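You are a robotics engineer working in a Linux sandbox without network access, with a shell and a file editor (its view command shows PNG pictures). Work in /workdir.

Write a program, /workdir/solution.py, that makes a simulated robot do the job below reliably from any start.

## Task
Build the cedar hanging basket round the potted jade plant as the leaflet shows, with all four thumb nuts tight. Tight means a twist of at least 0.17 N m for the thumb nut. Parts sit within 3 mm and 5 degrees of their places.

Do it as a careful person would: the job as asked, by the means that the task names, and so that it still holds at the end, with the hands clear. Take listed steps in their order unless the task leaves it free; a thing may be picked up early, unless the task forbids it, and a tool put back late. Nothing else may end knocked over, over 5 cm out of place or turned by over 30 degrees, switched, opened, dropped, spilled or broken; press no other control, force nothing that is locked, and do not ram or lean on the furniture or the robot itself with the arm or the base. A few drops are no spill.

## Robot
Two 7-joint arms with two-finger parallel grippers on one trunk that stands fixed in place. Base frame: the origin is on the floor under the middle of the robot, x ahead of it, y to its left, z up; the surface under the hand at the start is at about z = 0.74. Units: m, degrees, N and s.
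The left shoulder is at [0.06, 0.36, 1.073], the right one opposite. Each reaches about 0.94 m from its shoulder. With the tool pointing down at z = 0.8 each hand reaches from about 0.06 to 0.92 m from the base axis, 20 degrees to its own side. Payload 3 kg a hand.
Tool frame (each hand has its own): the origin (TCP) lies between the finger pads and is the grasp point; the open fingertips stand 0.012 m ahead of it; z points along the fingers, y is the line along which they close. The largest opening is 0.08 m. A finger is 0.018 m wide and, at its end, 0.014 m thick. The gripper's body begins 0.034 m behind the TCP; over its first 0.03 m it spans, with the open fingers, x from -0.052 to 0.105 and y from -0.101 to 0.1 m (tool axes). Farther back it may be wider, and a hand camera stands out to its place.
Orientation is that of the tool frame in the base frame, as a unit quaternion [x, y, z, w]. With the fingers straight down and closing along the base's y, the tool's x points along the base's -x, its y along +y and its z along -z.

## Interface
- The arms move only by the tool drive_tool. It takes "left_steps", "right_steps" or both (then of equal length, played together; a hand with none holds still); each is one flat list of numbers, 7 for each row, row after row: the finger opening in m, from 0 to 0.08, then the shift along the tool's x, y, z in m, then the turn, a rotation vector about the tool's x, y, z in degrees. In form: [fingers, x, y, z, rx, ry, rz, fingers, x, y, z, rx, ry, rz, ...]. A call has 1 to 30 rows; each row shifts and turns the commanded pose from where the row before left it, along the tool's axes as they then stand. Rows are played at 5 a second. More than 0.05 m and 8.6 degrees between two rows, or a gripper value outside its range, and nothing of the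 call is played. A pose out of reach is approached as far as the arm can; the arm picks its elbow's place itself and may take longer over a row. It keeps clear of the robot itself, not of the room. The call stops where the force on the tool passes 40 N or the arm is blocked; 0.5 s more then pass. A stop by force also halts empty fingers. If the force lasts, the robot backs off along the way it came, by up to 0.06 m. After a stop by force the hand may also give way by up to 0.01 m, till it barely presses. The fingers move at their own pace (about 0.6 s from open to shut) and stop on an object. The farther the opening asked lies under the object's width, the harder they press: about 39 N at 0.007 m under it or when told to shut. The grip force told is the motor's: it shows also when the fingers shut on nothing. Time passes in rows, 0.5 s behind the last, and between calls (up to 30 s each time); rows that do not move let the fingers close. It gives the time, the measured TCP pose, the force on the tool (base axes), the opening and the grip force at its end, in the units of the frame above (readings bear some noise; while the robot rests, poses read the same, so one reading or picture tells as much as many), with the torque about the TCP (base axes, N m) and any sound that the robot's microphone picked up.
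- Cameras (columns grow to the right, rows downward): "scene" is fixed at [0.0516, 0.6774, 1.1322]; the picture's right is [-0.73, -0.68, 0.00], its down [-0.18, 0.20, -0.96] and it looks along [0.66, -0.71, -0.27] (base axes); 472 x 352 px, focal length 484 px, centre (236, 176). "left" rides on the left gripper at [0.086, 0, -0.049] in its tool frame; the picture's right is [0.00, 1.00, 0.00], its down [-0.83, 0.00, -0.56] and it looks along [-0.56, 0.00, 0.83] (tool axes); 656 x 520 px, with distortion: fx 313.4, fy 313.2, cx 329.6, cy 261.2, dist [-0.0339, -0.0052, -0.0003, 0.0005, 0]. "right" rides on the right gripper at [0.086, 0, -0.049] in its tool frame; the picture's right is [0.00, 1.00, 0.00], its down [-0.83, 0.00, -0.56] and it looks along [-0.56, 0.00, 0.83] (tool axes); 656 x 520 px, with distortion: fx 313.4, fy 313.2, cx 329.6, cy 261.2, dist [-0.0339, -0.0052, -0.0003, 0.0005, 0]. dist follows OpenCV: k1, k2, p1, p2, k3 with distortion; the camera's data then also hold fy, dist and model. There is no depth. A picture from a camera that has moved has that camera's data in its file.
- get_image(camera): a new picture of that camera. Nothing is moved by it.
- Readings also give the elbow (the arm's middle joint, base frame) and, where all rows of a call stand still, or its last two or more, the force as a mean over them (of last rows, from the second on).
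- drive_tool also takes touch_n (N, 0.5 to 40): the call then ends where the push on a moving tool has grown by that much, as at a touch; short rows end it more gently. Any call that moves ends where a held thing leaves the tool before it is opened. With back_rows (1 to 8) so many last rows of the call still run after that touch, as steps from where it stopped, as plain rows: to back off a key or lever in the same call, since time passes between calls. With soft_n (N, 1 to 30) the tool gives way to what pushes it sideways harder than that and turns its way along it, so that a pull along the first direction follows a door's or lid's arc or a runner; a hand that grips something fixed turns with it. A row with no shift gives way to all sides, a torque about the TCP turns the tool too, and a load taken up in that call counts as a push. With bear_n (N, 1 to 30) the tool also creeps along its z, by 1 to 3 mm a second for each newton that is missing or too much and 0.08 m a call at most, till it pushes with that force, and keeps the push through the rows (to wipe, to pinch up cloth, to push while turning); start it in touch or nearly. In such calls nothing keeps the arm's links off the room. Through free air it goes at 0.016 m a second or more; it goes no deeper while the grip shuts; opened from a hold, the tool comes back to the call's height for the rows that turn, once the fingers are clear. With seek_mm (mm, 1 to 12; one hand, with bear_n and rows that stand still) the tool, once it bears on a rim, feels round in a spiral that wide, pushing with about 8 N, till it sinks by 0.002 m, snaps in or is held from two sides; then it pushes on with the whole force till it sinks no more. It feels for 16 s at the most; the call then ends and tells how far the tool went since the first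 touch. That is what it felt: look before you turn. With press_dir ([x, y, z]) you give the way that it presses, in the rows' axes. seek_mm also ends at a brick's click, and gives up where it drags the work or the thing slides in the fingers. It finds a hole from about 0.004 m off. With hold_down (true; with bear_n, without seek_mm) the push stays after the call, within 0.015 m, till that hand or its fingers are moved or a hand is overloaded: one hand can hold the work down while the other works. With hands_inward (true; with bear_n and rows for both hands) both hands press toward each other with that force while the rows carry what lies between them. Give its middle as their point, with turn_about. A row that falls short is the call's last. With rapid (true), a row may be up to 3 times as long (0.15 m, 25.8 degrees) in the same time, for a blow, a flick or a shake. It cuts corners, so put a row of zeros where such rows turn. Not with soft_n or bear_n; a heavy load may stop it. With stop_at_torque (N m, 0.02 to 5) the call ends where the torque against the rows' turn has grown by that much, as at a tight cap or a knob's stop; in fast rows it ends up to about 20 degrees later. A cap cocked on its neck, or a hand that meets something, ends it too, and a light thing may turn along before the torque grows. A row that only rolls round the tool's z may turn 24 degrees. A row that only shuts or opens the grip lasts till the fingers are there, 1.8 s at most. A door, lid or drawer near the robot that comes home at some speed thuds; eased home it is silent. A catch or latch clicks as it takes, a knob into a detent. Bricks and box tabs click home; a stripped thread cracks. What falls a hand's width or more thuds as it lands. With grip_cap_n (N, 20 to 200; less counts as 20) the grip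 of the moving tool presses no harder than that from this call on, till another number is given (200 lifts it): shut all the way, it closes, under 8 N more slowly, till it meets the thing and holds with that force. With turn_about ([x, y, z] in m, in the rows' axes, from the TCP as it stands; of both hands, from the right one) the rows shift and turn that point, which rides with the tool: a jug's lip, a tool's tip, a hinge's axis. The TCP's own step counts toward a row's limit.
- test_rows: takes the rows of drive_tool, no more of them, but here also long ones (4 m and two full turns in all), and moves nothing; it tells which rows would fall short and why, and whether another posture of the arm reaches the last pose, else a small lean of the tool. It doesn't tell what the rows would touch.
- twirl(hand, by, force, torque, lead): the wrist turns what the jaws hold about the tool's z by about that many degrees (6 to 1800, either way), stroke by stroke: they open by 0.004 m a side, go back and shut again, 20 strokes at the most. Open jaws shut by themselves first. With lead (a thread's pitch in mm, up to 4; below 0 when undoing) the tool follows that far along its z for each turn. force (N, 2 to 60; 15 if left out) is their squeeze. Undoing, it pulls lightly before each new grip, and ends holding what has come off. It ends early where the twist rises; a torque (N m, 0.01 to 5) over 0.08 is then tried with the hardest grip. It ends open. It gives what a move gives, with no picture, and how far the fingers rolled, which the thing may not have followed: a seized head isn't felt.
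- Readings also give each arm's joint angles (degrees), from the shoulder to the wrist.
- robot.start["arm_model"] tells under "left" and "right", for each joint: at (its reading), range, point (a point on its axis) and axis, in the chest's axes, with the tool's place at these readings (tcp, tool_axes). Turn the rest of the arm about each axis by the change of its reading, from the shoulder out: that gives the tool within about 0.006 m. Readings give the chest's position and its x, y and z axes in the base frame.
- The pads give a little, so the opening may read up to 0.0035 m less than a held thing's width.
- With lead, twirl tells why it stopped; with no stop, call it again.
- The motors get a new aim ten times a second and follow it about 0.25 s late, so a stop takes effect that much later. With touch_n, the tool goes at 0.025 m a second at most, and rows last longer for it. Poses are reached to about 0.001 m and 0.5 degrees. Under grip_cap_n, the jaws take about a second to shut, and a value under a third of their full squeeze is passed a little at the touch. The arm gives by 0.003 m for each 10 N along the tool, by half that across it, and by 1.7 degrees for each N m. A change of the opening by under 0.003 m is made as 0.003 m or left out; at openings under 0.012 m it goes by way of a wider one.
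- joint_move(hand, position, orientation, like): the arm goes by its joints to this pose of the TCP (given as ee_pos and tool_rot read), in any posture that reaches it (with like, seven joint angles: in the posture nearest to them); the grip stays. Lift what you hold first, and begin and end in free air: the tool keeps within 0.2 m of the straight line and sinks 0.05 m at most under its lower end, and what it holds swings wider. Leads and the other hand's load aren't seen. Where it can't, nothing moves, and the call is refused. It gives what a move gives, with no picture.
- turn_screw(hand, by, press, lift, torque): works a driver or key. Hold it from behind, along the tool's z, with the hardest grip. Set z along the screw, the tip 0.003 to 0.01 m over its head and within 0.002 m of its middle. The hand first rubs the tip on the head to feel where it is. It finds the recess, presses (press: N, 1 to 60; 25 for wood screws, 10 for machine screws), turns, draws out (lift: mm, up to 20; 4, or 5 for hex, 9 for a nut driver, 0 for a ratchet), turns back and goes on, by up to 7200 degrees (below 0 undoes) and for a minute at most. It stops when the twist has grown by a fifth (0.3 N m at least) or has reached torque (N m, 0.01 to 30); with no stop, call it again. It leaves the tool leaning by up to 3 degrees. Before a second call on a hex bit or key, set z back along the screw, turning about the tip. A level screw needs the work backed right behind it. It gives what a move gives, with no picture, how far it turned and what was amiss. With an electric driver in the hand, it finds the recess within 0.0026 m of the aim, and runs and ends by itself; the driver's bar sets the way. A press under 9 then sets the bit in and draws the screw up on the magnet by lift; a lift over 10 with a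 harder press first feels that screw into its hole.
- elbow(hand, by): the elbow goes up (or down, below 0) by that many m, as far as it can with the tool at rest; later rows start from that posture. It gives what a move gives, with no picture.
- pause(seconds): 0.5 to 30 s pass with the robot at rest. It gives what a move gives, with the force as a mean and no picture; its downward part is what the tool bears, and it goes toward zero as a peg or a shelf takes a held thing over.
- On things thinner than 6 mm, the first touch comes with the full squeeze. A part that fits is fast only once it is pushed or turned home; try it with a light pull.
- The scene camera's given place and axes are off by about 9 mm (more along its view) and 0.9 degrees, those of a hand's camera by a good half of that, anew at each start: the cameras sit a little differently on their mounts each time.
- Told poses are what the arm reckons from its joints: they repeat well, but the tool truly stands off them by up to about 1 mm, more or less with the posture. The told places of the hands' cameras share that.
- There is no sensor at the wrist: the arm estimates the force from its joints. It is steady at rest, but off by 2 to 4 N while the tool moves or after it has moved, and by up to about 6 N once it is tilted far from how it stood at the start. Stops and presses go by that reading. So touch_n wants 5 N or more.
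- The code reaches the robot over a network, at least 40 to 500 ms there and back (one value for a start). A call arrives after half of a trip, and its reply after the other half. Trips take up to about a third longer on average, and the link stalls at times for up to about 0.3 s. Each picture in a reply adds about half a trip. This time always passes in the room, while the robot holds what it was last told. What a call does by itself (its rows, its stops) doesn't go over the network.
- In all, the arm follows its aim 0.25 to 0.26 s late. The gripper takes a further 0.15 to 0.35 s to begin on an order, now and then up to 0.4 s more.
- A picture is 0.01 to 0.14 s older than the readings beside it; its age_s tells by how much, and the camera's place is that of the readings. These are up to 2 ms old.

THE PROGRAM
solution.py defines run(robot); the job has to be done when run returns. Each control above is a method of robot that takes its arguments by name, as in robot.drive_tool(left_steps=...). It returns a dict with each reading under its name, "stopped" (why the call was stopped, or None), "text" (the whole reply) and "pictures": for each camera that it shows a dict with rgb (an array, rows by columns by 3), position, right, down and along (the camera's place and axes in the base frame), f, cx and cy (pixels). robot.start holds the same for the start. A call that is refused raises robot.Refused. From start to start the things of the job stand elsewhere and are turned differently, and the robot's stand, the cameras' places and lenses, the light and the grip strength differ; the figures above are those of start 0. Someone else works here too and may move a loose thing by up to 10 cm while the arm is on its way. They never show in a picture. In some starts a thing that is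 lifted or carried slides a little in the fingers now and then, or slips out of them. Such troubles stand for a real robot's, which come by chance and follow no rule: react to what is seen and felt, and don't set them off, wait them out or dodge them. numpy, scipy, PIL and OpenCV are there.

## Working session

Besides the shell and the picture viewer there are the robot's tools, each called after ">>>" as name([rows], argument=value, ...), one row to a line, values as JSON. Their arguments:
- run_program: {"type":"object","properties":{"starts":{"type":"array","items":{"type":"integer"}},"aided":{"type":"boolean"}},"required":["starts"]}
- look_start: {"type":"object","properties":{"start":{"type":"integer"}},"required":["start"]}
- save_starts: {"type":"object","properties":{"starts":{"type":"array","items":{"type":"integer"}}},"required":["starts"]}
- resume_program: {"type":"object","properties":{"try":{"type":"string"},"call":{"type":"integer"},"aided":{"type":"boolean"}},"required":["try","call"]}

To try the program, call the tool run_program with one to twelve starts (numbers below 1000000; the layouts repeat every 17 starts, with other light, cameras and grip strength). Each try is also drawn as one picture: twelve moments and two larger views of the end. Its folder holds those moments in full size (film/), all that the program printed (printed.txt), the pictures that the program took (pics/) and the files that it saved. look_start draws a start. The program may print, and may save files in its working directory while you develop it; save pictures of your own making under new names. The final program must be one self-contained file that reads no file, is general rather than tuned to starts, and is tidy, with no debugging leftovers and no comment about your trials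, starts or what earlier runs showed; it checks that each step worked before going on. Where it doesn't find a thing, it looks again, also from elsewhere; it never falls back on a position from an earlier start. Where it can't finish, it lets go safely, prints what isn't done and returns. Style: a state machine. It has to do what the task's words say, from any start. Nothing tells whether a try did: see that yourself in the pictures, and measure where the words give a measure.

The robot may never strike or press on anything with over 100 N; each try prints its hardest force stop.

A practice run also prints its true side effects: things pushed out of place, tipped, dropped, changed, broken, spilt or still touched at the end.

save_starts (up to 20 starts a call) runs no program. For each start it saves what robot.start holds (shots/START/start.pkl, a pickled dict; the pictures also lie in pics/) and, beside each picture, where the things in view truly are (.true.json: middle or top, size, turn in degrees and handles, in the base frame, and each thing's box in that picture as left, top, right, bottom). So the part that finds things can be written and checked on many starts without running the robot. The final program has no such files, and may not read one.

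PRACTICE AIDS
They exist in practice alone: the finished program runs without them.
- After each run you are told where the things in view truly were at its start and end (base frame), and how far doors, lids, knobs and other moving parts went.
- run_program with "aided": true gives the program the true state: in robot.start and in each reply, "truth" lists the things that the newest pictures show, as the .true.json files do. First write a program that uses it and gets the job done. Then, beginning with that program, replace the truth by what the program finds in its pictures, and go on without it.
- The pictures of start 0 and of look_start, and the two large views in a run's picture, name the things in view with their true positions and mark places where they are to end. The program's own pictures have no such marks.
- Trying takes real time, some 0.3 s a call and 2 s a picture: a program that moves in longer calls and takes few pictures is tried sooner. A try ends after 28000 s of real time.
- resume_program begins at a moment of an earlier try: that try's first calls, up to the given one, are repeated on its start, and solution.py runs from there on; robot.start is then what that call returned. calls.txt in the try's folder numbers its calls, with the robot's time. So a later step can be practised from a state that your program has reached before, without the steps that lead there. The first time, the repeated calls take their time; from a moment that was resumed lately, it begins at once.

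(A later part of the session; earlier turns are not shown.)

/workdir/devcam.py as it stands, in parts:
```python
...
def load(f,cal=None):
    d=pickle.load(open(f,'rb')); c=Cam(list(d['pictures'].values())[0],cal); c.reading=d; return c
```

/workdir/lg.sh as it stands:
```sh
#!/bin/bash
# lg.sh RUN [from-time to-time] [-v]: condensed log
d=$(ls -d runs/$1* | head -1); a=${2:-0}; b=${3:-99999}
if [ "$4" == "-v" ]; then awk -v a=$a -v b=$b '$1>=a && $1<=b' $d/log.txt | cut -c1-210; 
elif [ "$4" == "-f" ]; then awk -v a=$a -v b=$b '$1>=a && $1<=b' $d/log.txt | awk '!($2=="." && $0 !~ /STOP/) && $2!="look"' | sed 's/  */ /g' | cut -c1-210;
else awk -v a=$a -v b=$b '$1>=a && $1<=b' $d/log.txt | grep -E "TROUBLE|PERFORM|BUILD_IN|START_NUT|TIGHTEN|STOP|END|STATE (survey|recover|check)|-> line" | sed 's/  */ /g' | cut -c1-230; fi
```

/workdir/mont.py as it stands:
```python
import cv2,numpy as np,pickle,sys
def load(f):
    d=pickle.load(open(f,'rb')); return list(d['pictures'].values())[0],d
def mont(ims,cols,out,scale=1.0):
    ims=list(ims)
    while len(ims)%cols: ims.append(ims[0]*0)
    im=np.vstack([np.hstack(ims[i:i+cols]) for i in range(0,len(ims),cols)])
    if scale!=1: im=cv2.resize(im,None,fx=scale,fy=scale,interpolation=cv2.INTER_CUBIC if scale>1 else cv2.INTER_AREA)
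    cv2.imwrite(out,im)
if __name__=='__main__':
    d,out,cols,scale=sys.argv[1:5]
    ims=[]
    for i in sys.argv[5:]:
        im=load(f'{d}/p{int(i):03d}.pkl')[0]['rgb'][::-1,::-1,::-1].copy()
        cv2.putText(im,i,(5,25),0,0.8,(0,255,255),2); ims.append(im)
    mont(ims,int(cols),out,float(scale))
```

>>> run_program(starts=[0,9,10,11], aided=true)

```text
start 0: the program ran to its end; ended at 1232 s after 605 calls; force stops 0; side effects: none; picture: runs/026_start0/film.png
truly, at the start (base frame, m): basket floor middle [0.718, -0.114, 0.793], turned 3.0 degrees; cedar slat middle [0.529, 0.09, 0.75], turned -86.0 degrees; cedar slat middle [0.611, 0.162, 0.75], turned -102.0 degrees; cedar slat middle [0.678, 0.122, 0.75], turned -91.0 degrees; cedar slat middle [0.718, 0.131, 0.75], turned -89.0 degrees; cedar slat middle [0.767, 0.15, 0.75], turned -83.0 degrees; cedar slat middle [0.818, 0.152, 0.75], turned -89.0 degrees; potted jade plant middle [0.654, -0.299, 0.818], turned -93.0 degrees; basket hanger middle [0.881, -0.422, 0.862], turned -178.0 degrees; thumb nut middle [0.456, 0.113, 0.748], turned 46.0 degrees; thumb nut middle [0.582, -0.051, 0.748], turned -173.0 degrees; thumb nut middle [0.525, -0.182, 0.748], turned 112.0 degrees; thumb nut middle [0.536, -0.289, 0.748], turned 25.0 degrees; young elephant ear middle [0.59, 0.461, 0.872], turned 0.0 degrees; young money tree middle [0.705, 0.46, 0.856], turned 0.0 degrees; nursery pack middle [0.705, 0.47, 0.777], turned -90.0 degrees
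truly, at the end (base frame, m): basket floor middle [0.509, -0.05, 0.793], turned -30.0 degrees; cedar slat middle [0.47, -0.119, 0.782], turned -30.0 degrees; cedar slat middle [0.55, 0.019, 0.782], turned -30.0 degrees; cedar slat middle [0.439, -0.01, 0.802], turned -120.0 degrees; cedar slat middle [0.55, 0.019, 0.822], turned -30.0 degrees; cedar slat middle [0.579, -0.09, 0.802], turned -120.0 degrees; cedar slat middle [0.47, -0.12, 0.822], turned -30.0 degrees; potted jade plant middle [0.509, -0.048, 0.83], turned -29.0 degrees; basket hanger middle [0.509, -0.05, 0.954], turned 150.0 degrees; thumb nut middle [0.69, 0.0, 0.748], turned -7.0 degrees; thumb nut middle [0.42, 0.06, 0.748], turned -173.0 degrees; thumb nut middle [0.539, -0.159, 0.843], turned 89.0 degrees; thumb nut middle [0.492, -0.319, 0.748], turned 28.0 degrees; watering stake middle [0.585, 0.588, 0.808], turned -90.0 degrees; young elephant ear middle [0.59, 0.461, 0.872], turned 0.0 degrees; moss pole middle [0.645, 0.588, 0.857], turned -90.0 degrees
Trouble (put the nuts on and tighten them): the floor is not where it should be
Trouble (find the parts): not found: floor, slat, plant, hanger, nut
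Trouble (find the parts): not found: floor, slat, plant, hanger, nut
Trouble (find the parts): not found: floor, slat, plant, hanger, nut
Trouble (find the parts): not found: floor, slat, plant, hanger, nut
Trouble (find the parts): not found: floor, slat, plant, hanger, nut
Trouble (find the parts): not found: floor, slat, plant, hanger, nut
Not done: 3 x nut not built in
Not done: 3 x nut not tight

start 9: the program ran to its end; ended at 684 s after 382 calls; force stops 0; side effects: none; picture: runs/026_start9/film.png
truly, at the start (base frame, m): basket floor middle [0.753, -0.099, 0.793], turned 91.0 degrees; cedar slat middle [0.56, 0.243, 0.75], turned 78.0 degrees; cedar slat middle [0.667, 0.13, 0.75], turned -96.0 degrees; cedar slat middle [0.455, 0.067, 0.75], turned -6.0 degrees; cedar slat middle [0.728, 0.169, 0.75], turned -95.0 degrees; cedar slat middle [0.782, 0.155, 0.75], turned -96.0 degrees; cedar slat middle [0.84, 0.14, 0.75], turned -83.0 degrees; potted jade plant middle [0.516, -0.292, 0.818], turned 86.0 degrees; basket hanger middle [0.858, -0.436, 0.862], turned 63.0 degrees; thumb nut middle [0.564, -0.042, 0.748], turned 171.0 degrees; thumb nut middle [0.658, -0.311, 0.748], turned 68.0 degrees; thumb nut middle [0.521, -0.159, 0.748], turned -15.0 degrees; thumb nut middle [0.615, -0.104, 0.748], turned -91.0 degrees; young elephant ear middle [0.59, 0.511, 0.872], turned 0.0 degrees; young money tree middle [0.705, 0.51, 0.856], turned 0.0 degrees; nursery pack middle [0.705, 0.52, 0.777], turned -90.0 degrees
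truly, at the end (base frame, m): basket floor middle [0.52, -0.061, 0.793], turned 57.0 degrees; cedar slat middle [0.477, -0.127, 0.802], turned 147.0 degrees; cedar slat middle [0.588, -0.104, 0.782], turned -123.0 degrees; cedar slat middle [0.453, -0.017, 0.782], turned -123.0 degrees; cedar slat middle [0.564, 0.006, 0.802], turned -33.0 degrees; cedar slat middle [0.588, -0.104, 0.822], turned -123.0 degrees; cedar slat middle [0.454, -0.017, 0.822], turned -123.0 degrees; potted jade plant middle [0.52, -0.061, 0.83], turned 58.0 degrees; basket hanger middle [0.858, -0.436, 0.862], turned 63.0 degrees; thumb nut middle [0.6, 0.12, 0.748], turned 164.0 degrees; thumb nut middle [0.658, -0.311, 0.748], turned 68.0 degrees; thumb nut middle [0.39, -0.24, 0.748], turned -23.0 degrees; thumb nut middle [0.72, -0.271, 0.748], turned -82.0 degrees; young elephant ear middle [0.59, 0.511, 0.872], turned 0.0 degrees; watering stake middle [0.585, 0.638, 0.808], turned -90.0 degrees; moss pole middle [0.645, 0.638, 0.857], turned -90.0 degrees
Trouble (bring the basket's floor within reach): the left hand was stopped: stopped in row 7 (left hand): the held thing left the tool; the commanded pose is now the measured one
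Trouble (bring the basket's floor within reach): the right hand was stopped: stopped in row 7 (right hand): the held thing left the tool; the commanded pose is now the measured one
Trouble (find the parts): the right hand was stopped: stopped in row 14 (right hand): the arm was blocked; the commanded pose is now the measured one
Trouble (find the parts): the right hand was stopped: stopped in row 2 (right hand): the arm was blocked (forearm on something outside); the commanded pose is now the measured one
Trouble (find the parts): the right hand was stopped: stopped in row 2 (right hand): the arm was blocked; the commanded pose is now the measured one
Trouble (find the parts): the right hand was stopped: stopped in row 3 (right hand): the arm was blocked; the commanded pose is now the measured one
Trouble (put the hanger on the rods): the way to the hanger is not free
Not done: 1 x hanger not built in
Not done: 4 x nut not built in
Not done: 4 x nut not tight

start 10: the program ran to its end; ended at 1822 s after 809 calls; force stops 0; side effects: none; picture: runs/026_start10/film.png
truly, at the start (base frame, m): basket floor middle [0.704, -0.114, 0.793], turned 168.0 degrees; cedar slat middle [0.546, 0.203, 0.75], turned 91.0 degrees; cedar slat middle [0.446, 0.058, 0.75], turned 114.0 degrees; cedar slat middle [0.672, 0.14, 0.75], turned -93.0 degrees; cedar slat middle [0.732, 0.15, 0.75], turned -93.0 degrees; cedar slat middle [0.78, 0.122, 0.75], turned -90.0 degrees; cedar slat middle [0.826, 0.148, 0.75], turned -86.0 degrees; potted jade plant middle [0.512, -0.374, 0.818], turned 46.0 degrees; basket hanger middle [0.88, -0.435, 0.862], turned -89.0 degrees; thumb nut middle [0.615, 0.132, 0.748], turned 134.0 degrees; thumb nut middle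 [0.748, -0.304, 0.748], turned -12.0 degrees; thumb nut middle [0.492, -0.068, 0.748], turned 84.0 degrees; thumb nut middle [0.659, -0.287, 0.748], turned -41.0 degrees; young elephant ear middle [0.59, 0.461, 0.872], turned 0.0 degrees; young money tree middle [0.705, 0.46, 0.856], turned 0.0 degrees; nursery pack middle [0.705, 0.47, 0.777], turned -90.0 degrees
truly, at the end (base frame, m): basket floor middle [0.518, -0.064, 0.793], turned 145.0 degrees; cedar slat middle [0.452, -0.02, 0.802], turned 56.0 degrees; cedar slat middle [0.473, -0.131, 0.782], turned 146.0 degrees; cedar slat middle [0.564, 0.002, 0.782], turned -34.0 degrees; cedar slat middle [0.585, -0.11, 0.802], turned -124.0 degrees; cedar slat middle [0.563, 0.001, 0.822], turned -34.0 degrees; cedar slat middle [0.473, -0.13, 0.822], turned -35.0 degrees; potted jade plant middle [0.518, -0.066, 0.83], turned -35.0 degrees; basket hanger middle [0.519, -0.065, 0.954], turned -34.0 degrees; thumb nut middle [0.498, 0.047, 0.843], turned -26.0 degrees; thumb nut middle [0.748, -0.304, 0.748], turned -12.0 degrees; thumb nut middle [0.539, -0.176, 0.843], turned 100.0 degrees; thumb nut middle [0.72, -0.001, 0.748], turned -128.0 degrees; young elephant ear middle [0.59, 0.461, 0.872], turned 0.0 degrees
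Trouble (stack the slats): the slat stuck above its seat
Trouble (put the nuts on and tighten them): the left hand was stopped: stopped in row 3 (left hand): the arm was blocked (forearm on something outside); the commanded pose is now the measured one
Trouble (put the nuts on and tighten them): the left hand was stopped: stopped in row 2 (left hand): the arm was blocked (forearm on something outside); the commanded pose is now the measured one
Trouble (put the nuts on and tighten them): the left hand was stopped: stopped in row 7 (left hand): the arm was blocked (forearm on something outside); the commanded pose is now the measured one
Trouble (put the nuts on and tighten them): the left hand was stopped: stopped in row 3 (left hand): the arm was blocked (forearm on something outside); the commanded pose is now the measured one
Trouble (put the nuts on and tighten them): the left hand was stopped: stopped in row 2 (left hand): the arm was blocked (forearm on something outside); the commanded pose is now the measured one
Trouble (put the nuts on and tighten them): the left hand was stopped: stopped in row 2 (left hand): the arm was blocked (forearm on something outside); the commanded pose is now the measured one
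Not done: 1 x nut not built in
Not done: 2 x nut not tight

start 11: the program ran to its end; ended at 2050 s after 862 calls; force stops 0; side effects: none; picture: runs/026_start11/film.png
truly, at the start (base frame, m): basket floor middle [0.755, -0.105, 0.793], turned -86.0 degrees; cedar slat middle [0.462, -0.009, 0.75], turned 143.0 degrees; cedar slat middle [0.604, 0.043, 0.75], turned -84.0 degrees; cedar slat middle [0.674, 0.187, 0.75], turned 81.0 degrees; cedar slat middle [0.731, 0.135, 0.75], turned -88.0 degrees; cedar slat middle [0.79, 0.118, 0.75], turned -93.0 degrees; cedar slat middle [0.836, 0.177, 0.75], turned -90.0 degrees; potted jade plant middle [0.573, -0.301, 0.818], turned -99.0 degrees; basket hanger middle [0.8, -0.458, 0.862], turned -79.0 degrees; thumb nut middle [0.546, 0.159, 0.748], turned 52.0 degrees; thumb nut middle [0.48, -0.121, 0.748], turned 147.0 degrees; thumb nut middle [0.568, -0.134, 0.748], turned -169.0 degrees; thumb nut middle [0.598, -0.403, 0.748], turned -161.0 degrees; young elephant ear middle [0.59, 0.461, 0.872], turned 0.0 degrees; young money tree middle [0.705, 0.46, 0.856], turned 0.0 degrees; nursery pack middle [0.705, 0.47, 0.777], turned -90.0 degrees
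truly, at the end (base frame, m): basket floor middle [0.508, -0.028, 0.793], turned -129.0 degrees; cedar slat middle [0.446, 0.023, 0.782], turned 51.0 degrees; cedar slat middle [0.458, -0.09, 0.802], turned -39.0 degrees; cedar slat middle [0.571, -0.077, 0.782], turned 51.0 degrees; cedar slat middle [0.558, 0.035, 0.802], turned -39.0 degrees; cedar slat middle [0.571, -0.077, 0.822], turned -129.0 degrees; cedar slat middle [0.445, 0.023, 0.822], turned -129.0 degrees; potted jade plant middle [0.507, -0.026, 0.83], turned -128.0 degrees; basket hanger middle [0.508, -0.028, 0.953], turned -129.0 degrees; thumb nut middle [0.495, 0.085, 0.843], turned 19.0 degrees; thumb nut middle [0.52, -0.14, 0.843], turned 114.0 degrees; thumb nut middle [0.395, -0.04, 0.843], turned 147.0 degrees; thumb nut middle [0.721, -0.001, 0.748], turned 177.0 degrees; watering stake middle [0.585, 0.588, 0.808], turned -90.0 degrees; young elephant ear middle [0.59, 0.461, 0.872], turned 0.0 degrees; moss pole middle [0.645, 0.588, 0.857], turned -90.0 degrees
Trouble (put the nuts on and tighten them): the floor is not where it should be
Trouble (put the nuts on and tighten them): the left hand fell short
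Trouble (free the hands): the left hand was stopped: stopped in row 4 (left hand): the arm was blocked (forearm on something outside); the commanded pose is now the measured one
Trouble (put the nuts on and tighten them): the floor is not where it should be
Trouble (put the nuts on and tighten them): the floor is not where it should be
Trouble (put the nuts on and tighten them): the floor is not where it should be
Trouble (put the nuts on and tighten them): the floor is not where it should be
Not done: 1 x nut not tight
```

```bash
cd /workdir; ls -la --time-style=full-iso runs/026*/log.txt runs/026*/v001.pkl; ./lg.sh 026_start0 | cut -c1-200 | tail -42
```

```text
-rw-r--r-- 1 agent agent 103599 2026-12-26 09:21:00.694302763 +0000 runs/026_start0/log.txt
-rw-r--r-- 1 agent agent 497530 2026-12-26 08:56:23.458450693 +0000 runs/026_start0/v001.pkl
-rw-r--r-- 1 agent agent 150187 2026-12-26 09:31:15.292703988 +0000 runs/026_start10/log.txt
-rw-r--r-- 1 agent agent 445214 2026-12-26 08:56:26.079198717 +0000 runs/026_start10/v001.pkl
-rw-r--r-- 1 agent agent 157874 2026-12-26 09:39:10.874253960 +0000 runs/026_start11/log.txt
-rw-r--r-- 1 agent agent 507861 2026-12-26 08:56:27.938531267 +0000 runs/026_start11/v001.pkl
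-rw-r--r-- 1 agent agent  77671 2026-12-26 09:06:00.691717892 +0000 runs/026_start9/log.txt
-rw-r--r-- 1 agent agent 456449 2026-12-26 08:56:25.257757320 +0000 runs/026_start9/v001.pkl
 216.5 BUILD_IN left BUILD slat [0.5092 0.2106 0.75 ] yaw 94 -> [ 0.4764 -0.1463 0.7812] yaw 147 open 0.032
 237.6 -> line_up [-0.05 -0.14 0. ]
 249.5 BUILD_IN left BUILD slat [0.7678 0.1497 0.7494] yaw 97 -> [ 0.5871 -0.1218 0.8013] yaw 57 open 0.032
 269.9 -> line_up [-0.04 0.36 0. ]
 281.2 BUILD_IN left BUILD slat [0.6781 0.1221 0.7494] yaw 89 -> [ 0.453 -0.0355 0.801 ] yaw 57 open 0.025
 302.0 -> line_up [ 0.08 -0.37 0. ]
 313.3 BUILD_IN left BUILD slat [0.7179 0.131 0.7494] yaw 91 -> [ 0.5631 -0.0114 0.8213] yaw 147 open 0.032
 333.0 -> line_up [0.01 0.01 0. ]
 343.3 PERFORM left RAKE slat [0.8187 0.1515 0.7494] yaw 91 -> [0.7687 0.1509 0.7494] yaw 91 open 0.060
 357.5 BUILD_IN left BUILD slat [0.7708 0.1504 0.749 ] yaw 91 -> [ 0.4764 -0.1467 0.8214] yaw 147 open 0.032
 376.5 -> line_up [ 0.32 -0.16 0. ]
 387.0 BUILD_IN right BUILD plant [ 0.654 -0.2992 0.7394] yaw -96 -> [ 0.5197 -0.079 0.7513] yaw -33 open 0.040
 412.4 -> line_up [0.63 0.12 0. ]
 437.0 BUILD_IN right BUILD hanger [ 0.8808 -0.4223 0.7394] yaw 2 -> [ 0.5199 -0.0793 0.8321] yaw -33 open 0.030
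 461.0 -> line_up [-0.46 0.2 0. ]
 470.8 START_NUT right BUILD nut [ 0.4793 -0.2713 0.7492] yaw 0 -> [ 0.5443 -0.1893 0.8438] yaw -0 open 0.035
 494.2 -> line_up [-0.29 0.02 0. ]
 501.3 TIGHTEN [ 0.5449 -0.1886 0.8485]
 715.2 . 331 r [ 0.5444 -0.1882 0.8516] yaw 111.9 tilt 10.1 F [-0.8 1.5 0.1] Tz 0.01 w 0.0236 g39 q [ -4 18 21 134 8 30 -102] el -0.03 STOP stopped in row 17 (right hand): the torque grew by the amoun
 721.2 . 333 r [ 0.545 -0.1892 0.8515] yaw 142.1 tilt 9.8 F [-0.7 1.1 1.1] Tz -0.11 w 0.0236 g39 q [ -7 20 24 130 0 38 -126] el -0.04 STOP stopped in row 5 (right hand): the torque grew by the amount 
 727.7 . 335 r [ 0.5449 -0.1894 0.8515] yaw 130.4 tilt 10.1 F [-1.8 2.9 1.5] Tz -0.18 w 0.0236 g39 q [ -6 19 23 132 3 35 -117] el -0.03 STOP stopped in row 10 (right hand): the torque grew by the amou
 731.1 START_NUT left BUILD nut [0.4558 0.1132 0.7474] yaw 0 -> [ 0.6306 -0.0542 0.8433] yaw -53 open 0.035
 759.3 TROUBLE the floor is not where it should be | nuts:1969 start_nut:1770 line_up:1702 locate:1573
 759.3 STATE recover call 351
 773.2 STATE survey call 361
 847.5 TROUBLE not found: floor, slat, plant, hanger, nut | survey:1922
 847.5 STATE recover call 402
 847.5 STATE survey call 402
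 920.8 TROUBLE not found: floor, slat, plant, hanger, nut | survey:1922
 920.8 STATE recover call 440
 920.8 STATE survey call 440
 995.9 TROUBLE not found: floor, slat, plant, hanger, nut | survey:1922
 995.9 STATE recover call 480
 995.9 STATE survey call 480
 1068.7 TROUBLE not found: floor, slat, plant, hanger, nut | survey:1922
 1068.7 STATE recover call 519
 1068.7 STATE survey call 519
 1148.9 TROUBLE not found: floor, slat, plant, hanger, nut | survey:1922
 1148.9 STATE recover call 563
 1148.9 STATE survey call 563
 1223.2 TROUBLE not found: floor, slat, plant, hanger, nut | survey:1922
 1232.4 END cpu 47
```

```bash
cd /workdir; ./lg.sh 026_start0 735 780 -f; cat ov.py; ./lg.sh 026_start0 0 216
```

```text
 742.8 fit nut [98] 0.95/79 by [-0.2 -0.3 -0.6] [0. 0. 0.] ERR [-0.4 -0.1 -1.2] yaw -46.0 tilt 0.0/0
 742.8 fit nut [98] 0.95/79 by [-0.1 -0.1 -0.1] [0. 0. 0.] ERR [-0.4 -0.2 -1.3] yaw -46.0 tilt 0.0/0
 747.0 fit nut [99] 1.00/68 by [0.3 0.3 0.7] [0. 0. 0.] ERR [-0.1 0.1 -0.6] yaw -46.0 tilt 0.0/0
 747.0 fit nut [98, 99] 0.96/147 by [0.2 0.3 0.1] [0. 0. 0.] ERR [ 0. 0.4 -0.5] yaw -46.0 tilt 0.0/0
 750.8 LINE_UP 
 757.0 fit nut held 0.97/34 by [0.2 0.1 0.2] [ 0. 0. -0.] ERR [ 1. -0.4 -0.1] yaw -45.9 tilt 0.5/0
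 757.0 fit floor [100] 0.79/208 by [ 0.5 0.2 -0.9] [ 0. 0. -0.] ERR [ 0.5 -0.1 -1.1] yaw 0.2 tilt 0.0/0
 757.0 fit floor [100] 0.96/52 by [ 0.1 -0.1 0.3] [0. 0. 0.] ERR [ 0.6 -0.2 -0.8] yaw 0.3 tilt 0.0/0
 759.3 fit nut held 0.97/34 by [0.1 0. 0. ] [ 0. 0.2 -0. ] ERR [ 0.9 0.3 -0.4] yaw -45.9 tilt 0.9/1
 759.3 fit floor [101] 0.06/190 by [ 4.7 -0.1 -0.5] [ 0. 0. -0.5] ERR [ 16.3 -28.2 -1.3] yaw -3.3 tilt 0.0/0
 759.3 TROUBLE the floor is not where it should be | nuts:1969 start_nut:1770 line_up:1702 locate:1573
 759.3 STATE recover call 351
 760.6 PUT_AWAY 
 766.3 fit nut held 0.94/34 by [-0.3 0. -0.1] [ 0.1 -0.2 -0. ] ERR [ 0.2 0.2 -0.9] yaw -46.6 tilt 0.2/0
 773.2 fit nut [103] 0.96/79 by [-0.3 -0.2 -0.3] [ 0. 0. -0.] ERR [ 0.3 -0.3 -0.9] yaw -46.1 tilt 0.0/0
 773.2 fit nut [103] 0.96/79 by [-0.1 -0. -0.1] [ 0. 0. -0.] ERR [ 0.2 -0.3 -1. ] yaw -46.1 tilt 0.0/0
 773.2 STATE survey call 361
# ov.py RUN shape n...: overlays of the world's thing (nearest to the view) on views
from dev import *
d=glob.glob("/workdir/runs/%s*"%sys.argv[1])[0]; ims=[]
for v in load_run(d,[int(i) for i in sys.argv[3:]],False):
    t=min([t for t in v.world if t.shape.name==sys.argv[2]],key=lambda t:np.linalg.norm(t.middle-v.tool.p))
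    ims.append(overlay(t,v,v.world,int(os.environ.get("S",600))))
mont(ims,min(len(ims),int(os.environ.get("C",2))),"/workdir/v/m.png")
 0.0 STATE survey call 0
 64.0 PERFORM right BUILD nut [ 0.5246 -0.1822 0.7474] yaw -0 -> [ 0.48 -0.27 0.7474] yaw -0 open 0.035
 97.3 PERFORM right BUILD slat [0.529 0.0899 0.7494] yaw 93 -> [0.51 0.21 0.7494] yaw 93 open 0.032
 114.7 . 64 r [0.5109 0.207 0.7683] yaw 93.5 tilt 16.3 F [-0.5 1.5 0.5] Tz -0.04 w 0.0188 g39 q [ 49 64 8 60 -19 69 -31] el -0.02 STOP stopped in row 5 (right hand): the force on the tool changed by as much as was asked; the comma
 118.3 PERFORM left BUILD nut [ 0.5826 -0.0506 0.7474] yaw -0 -> [0.42 0.06 0.7474] yaw -0 open 0.035
 147.2 . 81 l [0.4209 0.0597 0.7565] yaw -19.9 tilt 10.2 F [-0.9 -0.1 1.5] Tz -0.15 w 0.024 g39 q [ 38 28 -4 142 -44 0 58] el 0.02 STOP stopped in row 5 (left hand): the force on the tool changed by as much as was asked; the comma
 151.2 PERFORM right SLIDE floor [ 0.7178 -0.1146 0.7394] yaw 3 -> [ 0.52 -0.08 0.7394] yaw -33 open 0.032
 179.8 BUILD_IN left BUILD slat [0.6112 0.1616 0.7494] yaw 78 -> [ 0.5629 -0.0118 0.782 ] yaw 147 open 0.032
 204.6 -> line_up [-0.17 0.11 0. ]
```

```bash
cd /workdir; ./lg.sh 026_start0 750 766 -v; python3 dev.py 026_start0 2 1 100 101
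```

```text
  750.8     . 346 l [0.4554 0.1125 0.7766] yaw -120.0 tilt 10.0 F [ 0.8 -0.4 -1.3] Tz -0.08 w 0.0236 g39 q [  42   24   -8  139   40   21 -123] el -0.04   
  750.8 LINE_UP 
  755.0     . 347 l [ 0.6335 -0.0891  1.0015] yaw -172.5 tilt 10.1 F [-1.5  0.2 -1.8] Tz 0.02 w 0.0236 g39 q [  42   43  -10   64   14   81 -141] el -0.02   
  757.0     . 348 l [ 0.6356 -0.0896  0.8818] yaw -172.9 tilt 9.7 F [-0.6 -0.6  0.1] Tz 0.05 w 0.0236 g40 q [  43   50  -10   70   15   68 -143] el -0.02  {'the left forearm leant on something, up to 12 N': ''}
  757.0   look 100 left
  757.0       fit nut held 0.97/34 by [0.2 0.1 0.2] [ 0.  0. -0.] ERR [ 1.  -0.4 -0.1] yaw -45.9 tilt 0.5/0
  757.0       fit floor [100] 0.79/208 by [ 0.5  0.2 -0.9] [ 0.  0. -0.] ERR [ 0.5 -0.1 -1.1] yaw 0.2 tilt 0.0/0
  757.0       fit floor [100] 0.96/52 by [ 0.1 -0.1  0.3] [0. 0. 0.] ERR [ 0.6 -0.2 -0.8] yaw 0.3 tilt 0.0/0
  759.3     . 350 l [ 0.6324 -0.0569  0.8754] yaw -173.0 tilt 9.1 F [ 0.  -0.5 -1.1] Tz 0.10 w 0.0236 g39 q [  42   45  -10   80   15   63 -146] el -0.02  {'the left forearm leant on something, up to 34 N': '',
  759.3   look 101 left
  759.3       fit nut held 0.97/34 by [0.1 0.  0. ] [ 0.   0.2 -0. ] ERR [ 0.9  0.3 -0.4] yaw -45.9 tilt 0.9/1
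  759.3       fit floor [101] 0.06/190 by [ 4.7 -0.1 -0.5] [ 0.   0.  -0.5] ERR [ 16.3 -28.2  -1.3] yaw -3.3 tilt 0.0/0
  759.3 TROUBLE the floor is not where it should be | nuts:1969 start_nut:1770 line_up:1702 locate:1573
  759.3 STATE recover call 351
  760.6     . 352 l [ 0.6324 -0.0568  0.8754] yaw -173.0 tilt 9.1 F [ 0.  -0.5 -1.2] Tz 0.09 w 0.0236 g39 q [  42   45  -10   80   15   63 -146] el -0.02  {'the left forearm leant on something, up to 33 N': '',
  760.6 PUT_AWAY 
  762.5     . 353 l [ 0.6299 -0.0535  0.8851] yaw -172.8 tilt 9.6 F [ 1.5 -0.6 -2.1] Tz 0.09 w 0.0236 g39 q [  42   44   -9   80   14   65 -146] el -0.02  {'the left forearm leant on something, up to 33 N': '',
  764.7     . 354 l [0.6853 0.0037 0.8412] yaw -172.9 tilt 10.2 F [ 0.1 -2.1 -0.3] Tz 0.04 w 0.0236 g39 q [  36   52  -11   72   15   66 -152] el -0.02  {'hardest press of base, trunk or arm so far': '34 N'} 
```

View /workdir/v/m.png

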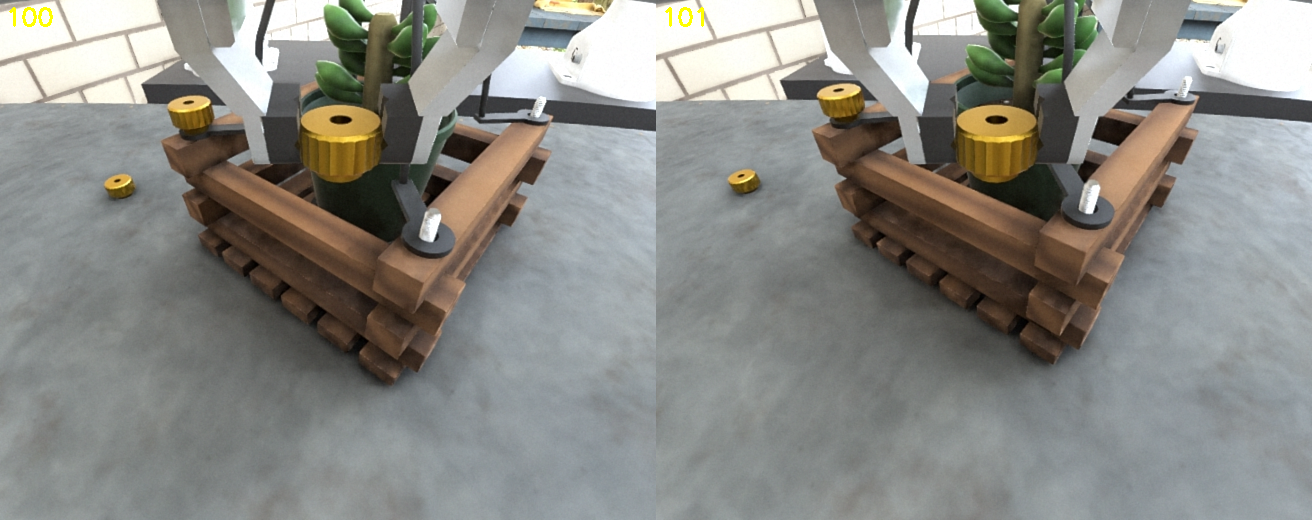

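```bash
cd /workdir; ls runs/026_start0/ | grep -v pkl; ls runs/026_start0/film; grep -c leant runs/026*/log.txt; for r in 0 9 10 11; do echo == $r; grep -E "leant|blocked" runs/026_start$r/log.txt | sed 's/  */ /g; s/F \[[^]]*\]//; s/Tz.* q / q /' | cut -c1-190 | head -12; done
```

```text
calls.txt
film
film.png
log.txt
pics
printed.txt
solution.py
00_0s.png
01_40s.png
02_96s.png
03_139s.png
04_196s.png
05_276s.png
06_426s.png
07_592s.png
08_737s.png
09_869s.png
10_1077s.png
11_1232s.png
runs/026_start0/log.txt:4
runs/026_start10/log.txt:21
runs/026_start11/log.txt:24
runs/026_start9/log.txt:4
== 0
 757.0 . 348 l [ 0.6356 -0.0896 0.8818] yaw -172.9 tilt 9.7   q [ 43 50 -10 70 15 68 -143] el -0.02 {'the left forearm leant on something, up to 12 N': ''} 
 759.3 . 350 l [ 0.6324 -0.0569 0.8754] yaw -173.0 tilt 9.1   q [ 42 45 -10 80 15 63 -146] el -0.02 {'the left forearm leant on something, up to 34 N': '', 'hardest press of base, trunk or a
 760.6 . 352 l [ 0.6324 -0.0568 0.8754] yaw -173.0 tilt 9.1   q [ 42 45 -10 80 15 63 -146] el -0.02 {'the left forearm leant on something, up to 33 N': '', 'hardest press of base, trunk or a
 762.5 . 353 l [ 0.6299 -0.0535 0.8851] yaw -172.8 tilt 9.6   q [ 42 44 -9 80 14 65 -146] el -0.02 {'the left forearm leant on something, up to 33 N': '', 'hardest press of base, trunk or ar
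== 9
 289.8 . 158 r [ 0.4274 -0.3649 1.0693] yaw 21.4 tilt 2.8   q [ 31 -39 -30 151 -20 62 -6] el -0.11 STOP stopped in row 14 (right hand): the arm was blocked; the commanded pose is now the mea
 289.8 TROUBLE the right hand was stopped: stopped in row 14 (right hand): the arm was blocked; the commanded pose is now the measured one | survey:1913 look_round:1901 travel:1563 park:1558
 291.5 . 159 r [ 0.4253 -0.3664 1.0717] yaw 21.1 tilt 2.6   q [ 28 -38 -27 151 -18 62 -7] el -0.10 STOP stopped in row 2 (right hand): the arm was blocked (forearm on something outside); the
 291.5 TROUBLE the right hand was stopped: stopped in row 2 (right hand): the arm was blocked (forearm on something outside); the commanded pose is now the measured one | survey:1913 look_ro
 293.4 . 160 r [ 0.4164 -0.3805 1.0807] yaw 18.0 tilt 2.5   q [ 22 -40 -24 152 -16 64 -8] el -0.09 STOP stopped in row 2 (right hand): the arm was blocked; the commanded pose is now the meas
 293.4 TROUBLE the right hand was stopped: stopped in row 2 (right hand): the arm was blocked; the commanded pose is now the measured one | survey:1913 look_round:1901 travel:1563 park:1558 
 295.3 . 161 r [ 0.3947 -0.4108 1.1072] yaw 11.0 tilt 1.3   q [ 14 -43 -20 150 -14 70 -7] el -0.09 STOP stopped in row 3 (right hand): the arm was blocked; the commanded pose is now the meas
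 295.3 TROUBLE the right hand was stopped: stopped in row 3 (right hand): the arm was blocked; the commanded pose is now the measured one | survey:1913 look_round:1901 travel:1563 park:1558 
== 10
 882.9 . 399 l [ 0.6338 -0.0719 0.8841] yaw -172.3 tilt 9.9   q [ 34 46 2 75 6 66 -140] el 0.00 STOP stopped in row 3 (left hand): the arm was blocked (forearm on something outside); the com
 882.9 TROUBLE the left hand was stopped: stopped in row 3 (left hand): the arm was blocked (forearm on something outside); the commanded pose is now the measured one | nuts:1969 start_nut:1
 884.0 . 400 l [ 0.6338 -0.0719 0.884 ] yaw -172.3 tilt 9.9   q [ 34 46 2 75 6 66 -140] el 0.00 {'the left forearm leant on something, up to 7 N': ''} 
 886.0 . 401 l [ 0.6334 -0.0721 0.9035] yaw -172.3 tilt 9.9   q [ 34 45 2 75 6 68 -140] el 0.00 {'the left forearm leant on something, up to 7 N': ''} 
 1004.1 . 459 l [ 0.6376 -0.0725 0.8866] yaw -170.2 tilt 9.6   q [ 29 47 9 75 1 64 -135] el 0.02 {'the left forearm leant on something, up to 30 N': ''} 
 1005.7 . 461 l [ 0.6339 -0.0681 0.8888] yaw -170.5 tilt 9.6   q [ 28 45 9 78 1 64 -136] el 0.02 STOP stopped in row 2 (left hand): the arm was blocked (forearm on something outside); the co
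 1005.7 TROUBLE the left hand was stopped: stopped in row 2 (left hand): the arm was blocked (forearm on something outside); the commanded pose is now the measured one | nuts:1969 start_nut:
 1006.8 . 462 l [ 0.6339 -0.068 0.8889] yaw -170.5 tilt 9.5   q [ 28 45 9 78 1 64 -136] el 0.02 {'the left forearm leant on something, up to 5 N': '', 'hardest press of base, trunk or arm so
 1008.8 . 463 l [ 0.6335 -0.0678 0.9086] yaw -170.6 tilt 9.6   q [ 28 44 9 77 1 66 -136] el 0.02 {'the left forearm leant on something, up to 5 N': '', 'hardest press of base, trunk or arm s
 1116.4 . 516 l [ 0.7211 -0.0001 0.7546] yaw -10.8 tilt 10.1   q [ 25 58 4 79 -12 34 26] el 0.02 {'the left forearm leant on something, up to 12 N': '', 'hardest press of base, trunk or arm 
 1442.7 . 617 l [ 0.6337 -0.0791 0.8833] yaw -172.0 tilt 10.6   q [ 28 48 11 73 0 67 -136] el 0.02 STOP stopped in row 7 (left hand): the arm was blocked (forearm on something outside); the 
 1442.7 TROUBLE the left hand was stopped: stopped in row 7 (left hand): the arm was blocked (forearm on something outside); the commanded pose is now the measured one | nuts:1969 start_nut:
== 11
 1417.1 . 537 l [ 0.652 -0.0201 0.873 ] yaw -161.9 tilt 10.0   q [ 18 45 17 82 -5 61 -128] el 0.04 {'the left forearm leant on something, up to 11 N': ''} 
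 1418.7 . 539 l [ 0.6519 -0.02 0.8729] yaw -161.8 tilt 9.9   q [ 18 45 17 82 -5 61 -128] el 0.04 {'the left forearm leant on something, up to 11 N': ''} 
 1420.7 . 540 l [ 0.651 -0.02 0.8882] yaw -161.9 tilt 10.0   q [ 18 44 17 82 -5 62 -128] el 0.04 {'the left forearm leant on something, up to 11 N': ''} 
 1423.0 . 541 l [0.6879 0.0605 0.8465] yaw -161.4 tilt 10.1   q [ 12 47 16 83 -6 59 -135] el 0.04 {'the left forearm leant on something, up to 23 N': ''} 
 1534.7 . 597 l [ 0.6476 -0.0209 0.878 ] yaw -162.3 tilt 10.6   q [ 22 43 11 83 1 60 -132] el 0.02 {'the left forearm leant on something, up to 37 N': '', 'hardest press of base, trunk or ar
 1535.8 . 598 l [ 0.647 -0.0207 0.8779] yaw -162.3 tilt 10.6   q [ 22 43 12 83 1 60 -132] el 0.02 {'the left forearm leant on something, up to 37 N': '', 'hardest press of base, trunk or arm
 1537.8 . 599 l [ 0.644 -0.018 0.8882] yaw -162.3 tilt 11.0   q [ 22 42 12 83 0 62 -131] el 0.02 {'the left forearm leant on something, up to 34 N': '', 'hardest press of base, trunk or arm 
 1539.4 . 600 l [ 0.6553 -0.0157 0.877 ] yaw -162.5 tilt 11.2   q [ 22 45 12 80 0 64 -132] el 0.02 STOP stopped in row 4 (left hand): the arm was blocked (forearm on something outside); the 
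 1539.4 TROUBLE the left hand was stopped: stopped in row 4 (left hand): the arm was blocked (forearm on something outside); the commanded pose is now the measured one | recover:1983 free:18
 1660.7 . 662 l [ 0.6429 -0.0168 0.8718] yaw -162.1 tilt 10.5   q [ 25 43 8 85 3 60 -133] el 0.02 {'the left forearm leant on something, up to 31 N': '', 'hardest press of base, trunk or arm
 1662.3 . 664 l [ 0.6429 -0.0167 0.8717] yaw -162.1 tilt 10.5   q [ 25 43 8 85 3 60 -133] el 0.02 {'the left forearm leant on something, up to 10 N': '', 'hardest press of base, trunk or arm
 1664.3 . 665 l [ 0.6419 -0.0168 0.8878] yaw -162.2 tilt 10.6   q [ 25 41 8 84 3 62 -133] el 0.02 {'the left forearm leant on something, up to 10 N': '', 'hardest press of base, trunk or arm
```

View /workdir/runs/026_start10/film.png

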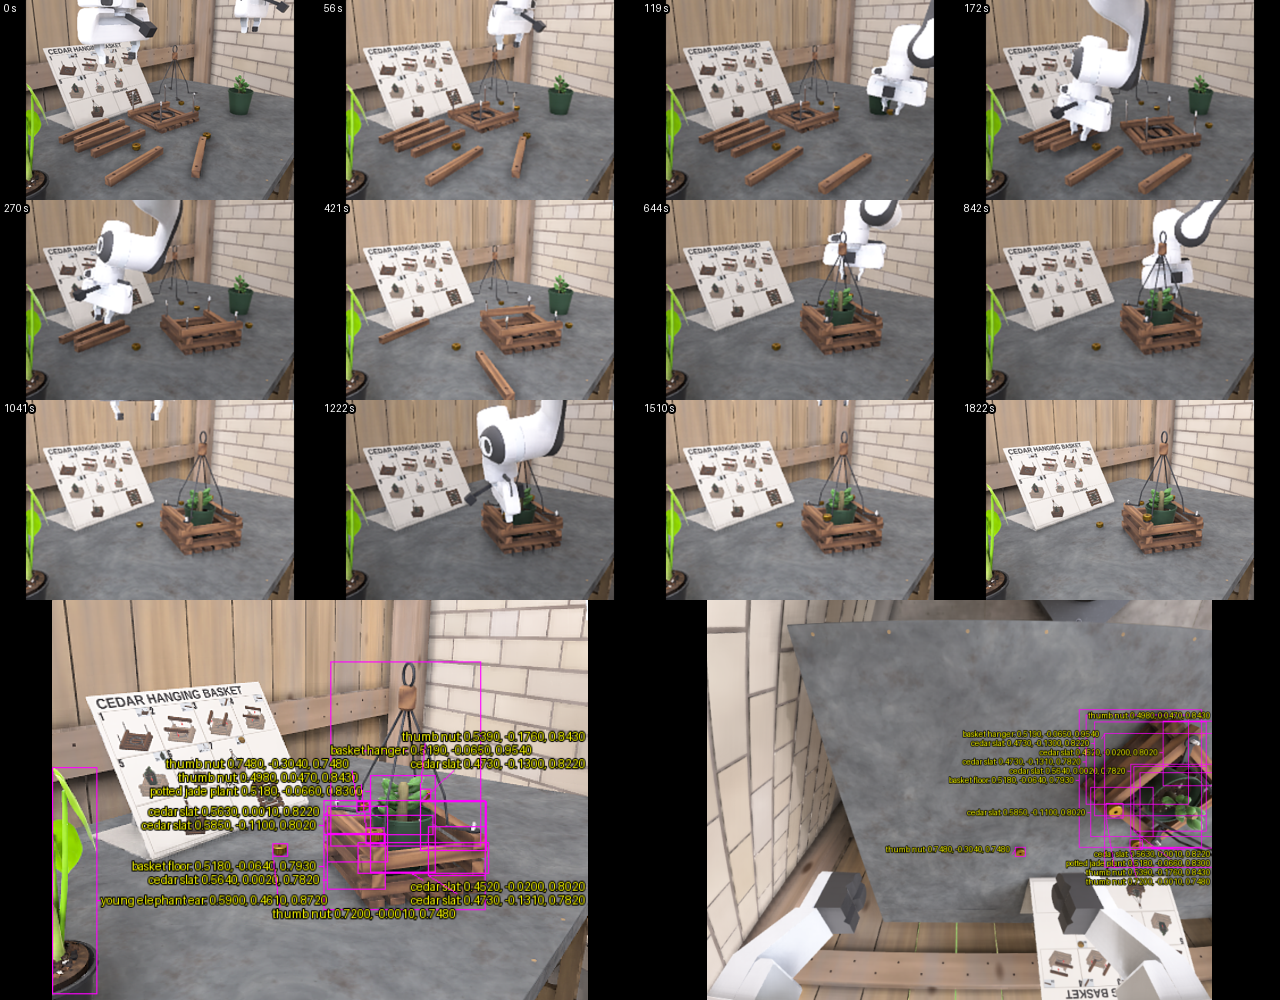

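```bash
cd /workdir; python3 - <<'E'
import cv2,glob,numpy as np
fs=[sorted(glob.glob('runs/026_start10/film/*'))[i] for i in (3,4,7,9)]+[sorted(glob.glob('runs/026_start11/film/*'))[i] for i in (8,9)]
ims=[cv2.imread(f) for f in fs]; print(fs,[i.shape for i in ims])
cv2.imwrite('v/m.png',np.vstack([np.hstack(ims[:3]),np.hstack(ims[3:])]))
import pickle
s=pickle.load(open('shots/0/start.pkl','rb'))
for h in ('left','right'):
    m=s['arm_model'][h]; print(h); 
    for k in m: print(' ',k,np.round(m[k],3).tolist())
E
```

```text
['runs/026_start10/film/03_172s.png', 'runs/026_start10/film/04_270s.png', 'runs/026_start10/film/07_842s.png', 'runs/026_start10/film/09_1222s.png', 'runs/026_start11/film/08_1117s.png', 'runs/026_start11/film/09_1379s.png'] [(400, 640, 3), (400, 640, 3), (400, 640, 3), (400, 640, 3), (400, 640, 3), (400, 640, 3)]
left
  at [6.15, -6.85, 4.91, 133.4, 0.74, 53.44, 10.61]
  range [[-164.0, 164.0], [-99.0, 99.0], [-164.0, 164.0], [6.0, 174.0], [-164.0, 164.0], [-33.0, 179.0], [-209.0, 119.0]]
  point [[0.06, 0.36, 0.0], [0.06, 0.36, 0.0], [0.022, 0.364, 0.314], [0.103, 0.348, 0.324], [0.454, 0.282, 0.161], [0.454, 0.282, 0.161], [0.541, 0.265, 0.054]]
  axis [[0.0, 0.0, -1.0], [0.107, 0.994, 0.0], [0.119, -0.013, -0.993], [0.191, 0.982, 0.01], [-0.789, 0.148, 0.596], [0.184, 0.983, -0.0], [0.0, 0.0, 1.0]]Traceback (most recent call last):
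  File "<stdin>", line 9, in <module>
    return _wrapfunc(a, 'round', decimals=decimals, out=out)
    return _wrapit(obj, method, *args, **kwds)
    result = getattr(arr, method)(*args, **kwds)
numpy._core._exceptions._UFuncOutputCastingError: Cannot cast ufunc 'multiply' output from dtype('float64') to dtype('bool') with casting rule 'same_kind'
```

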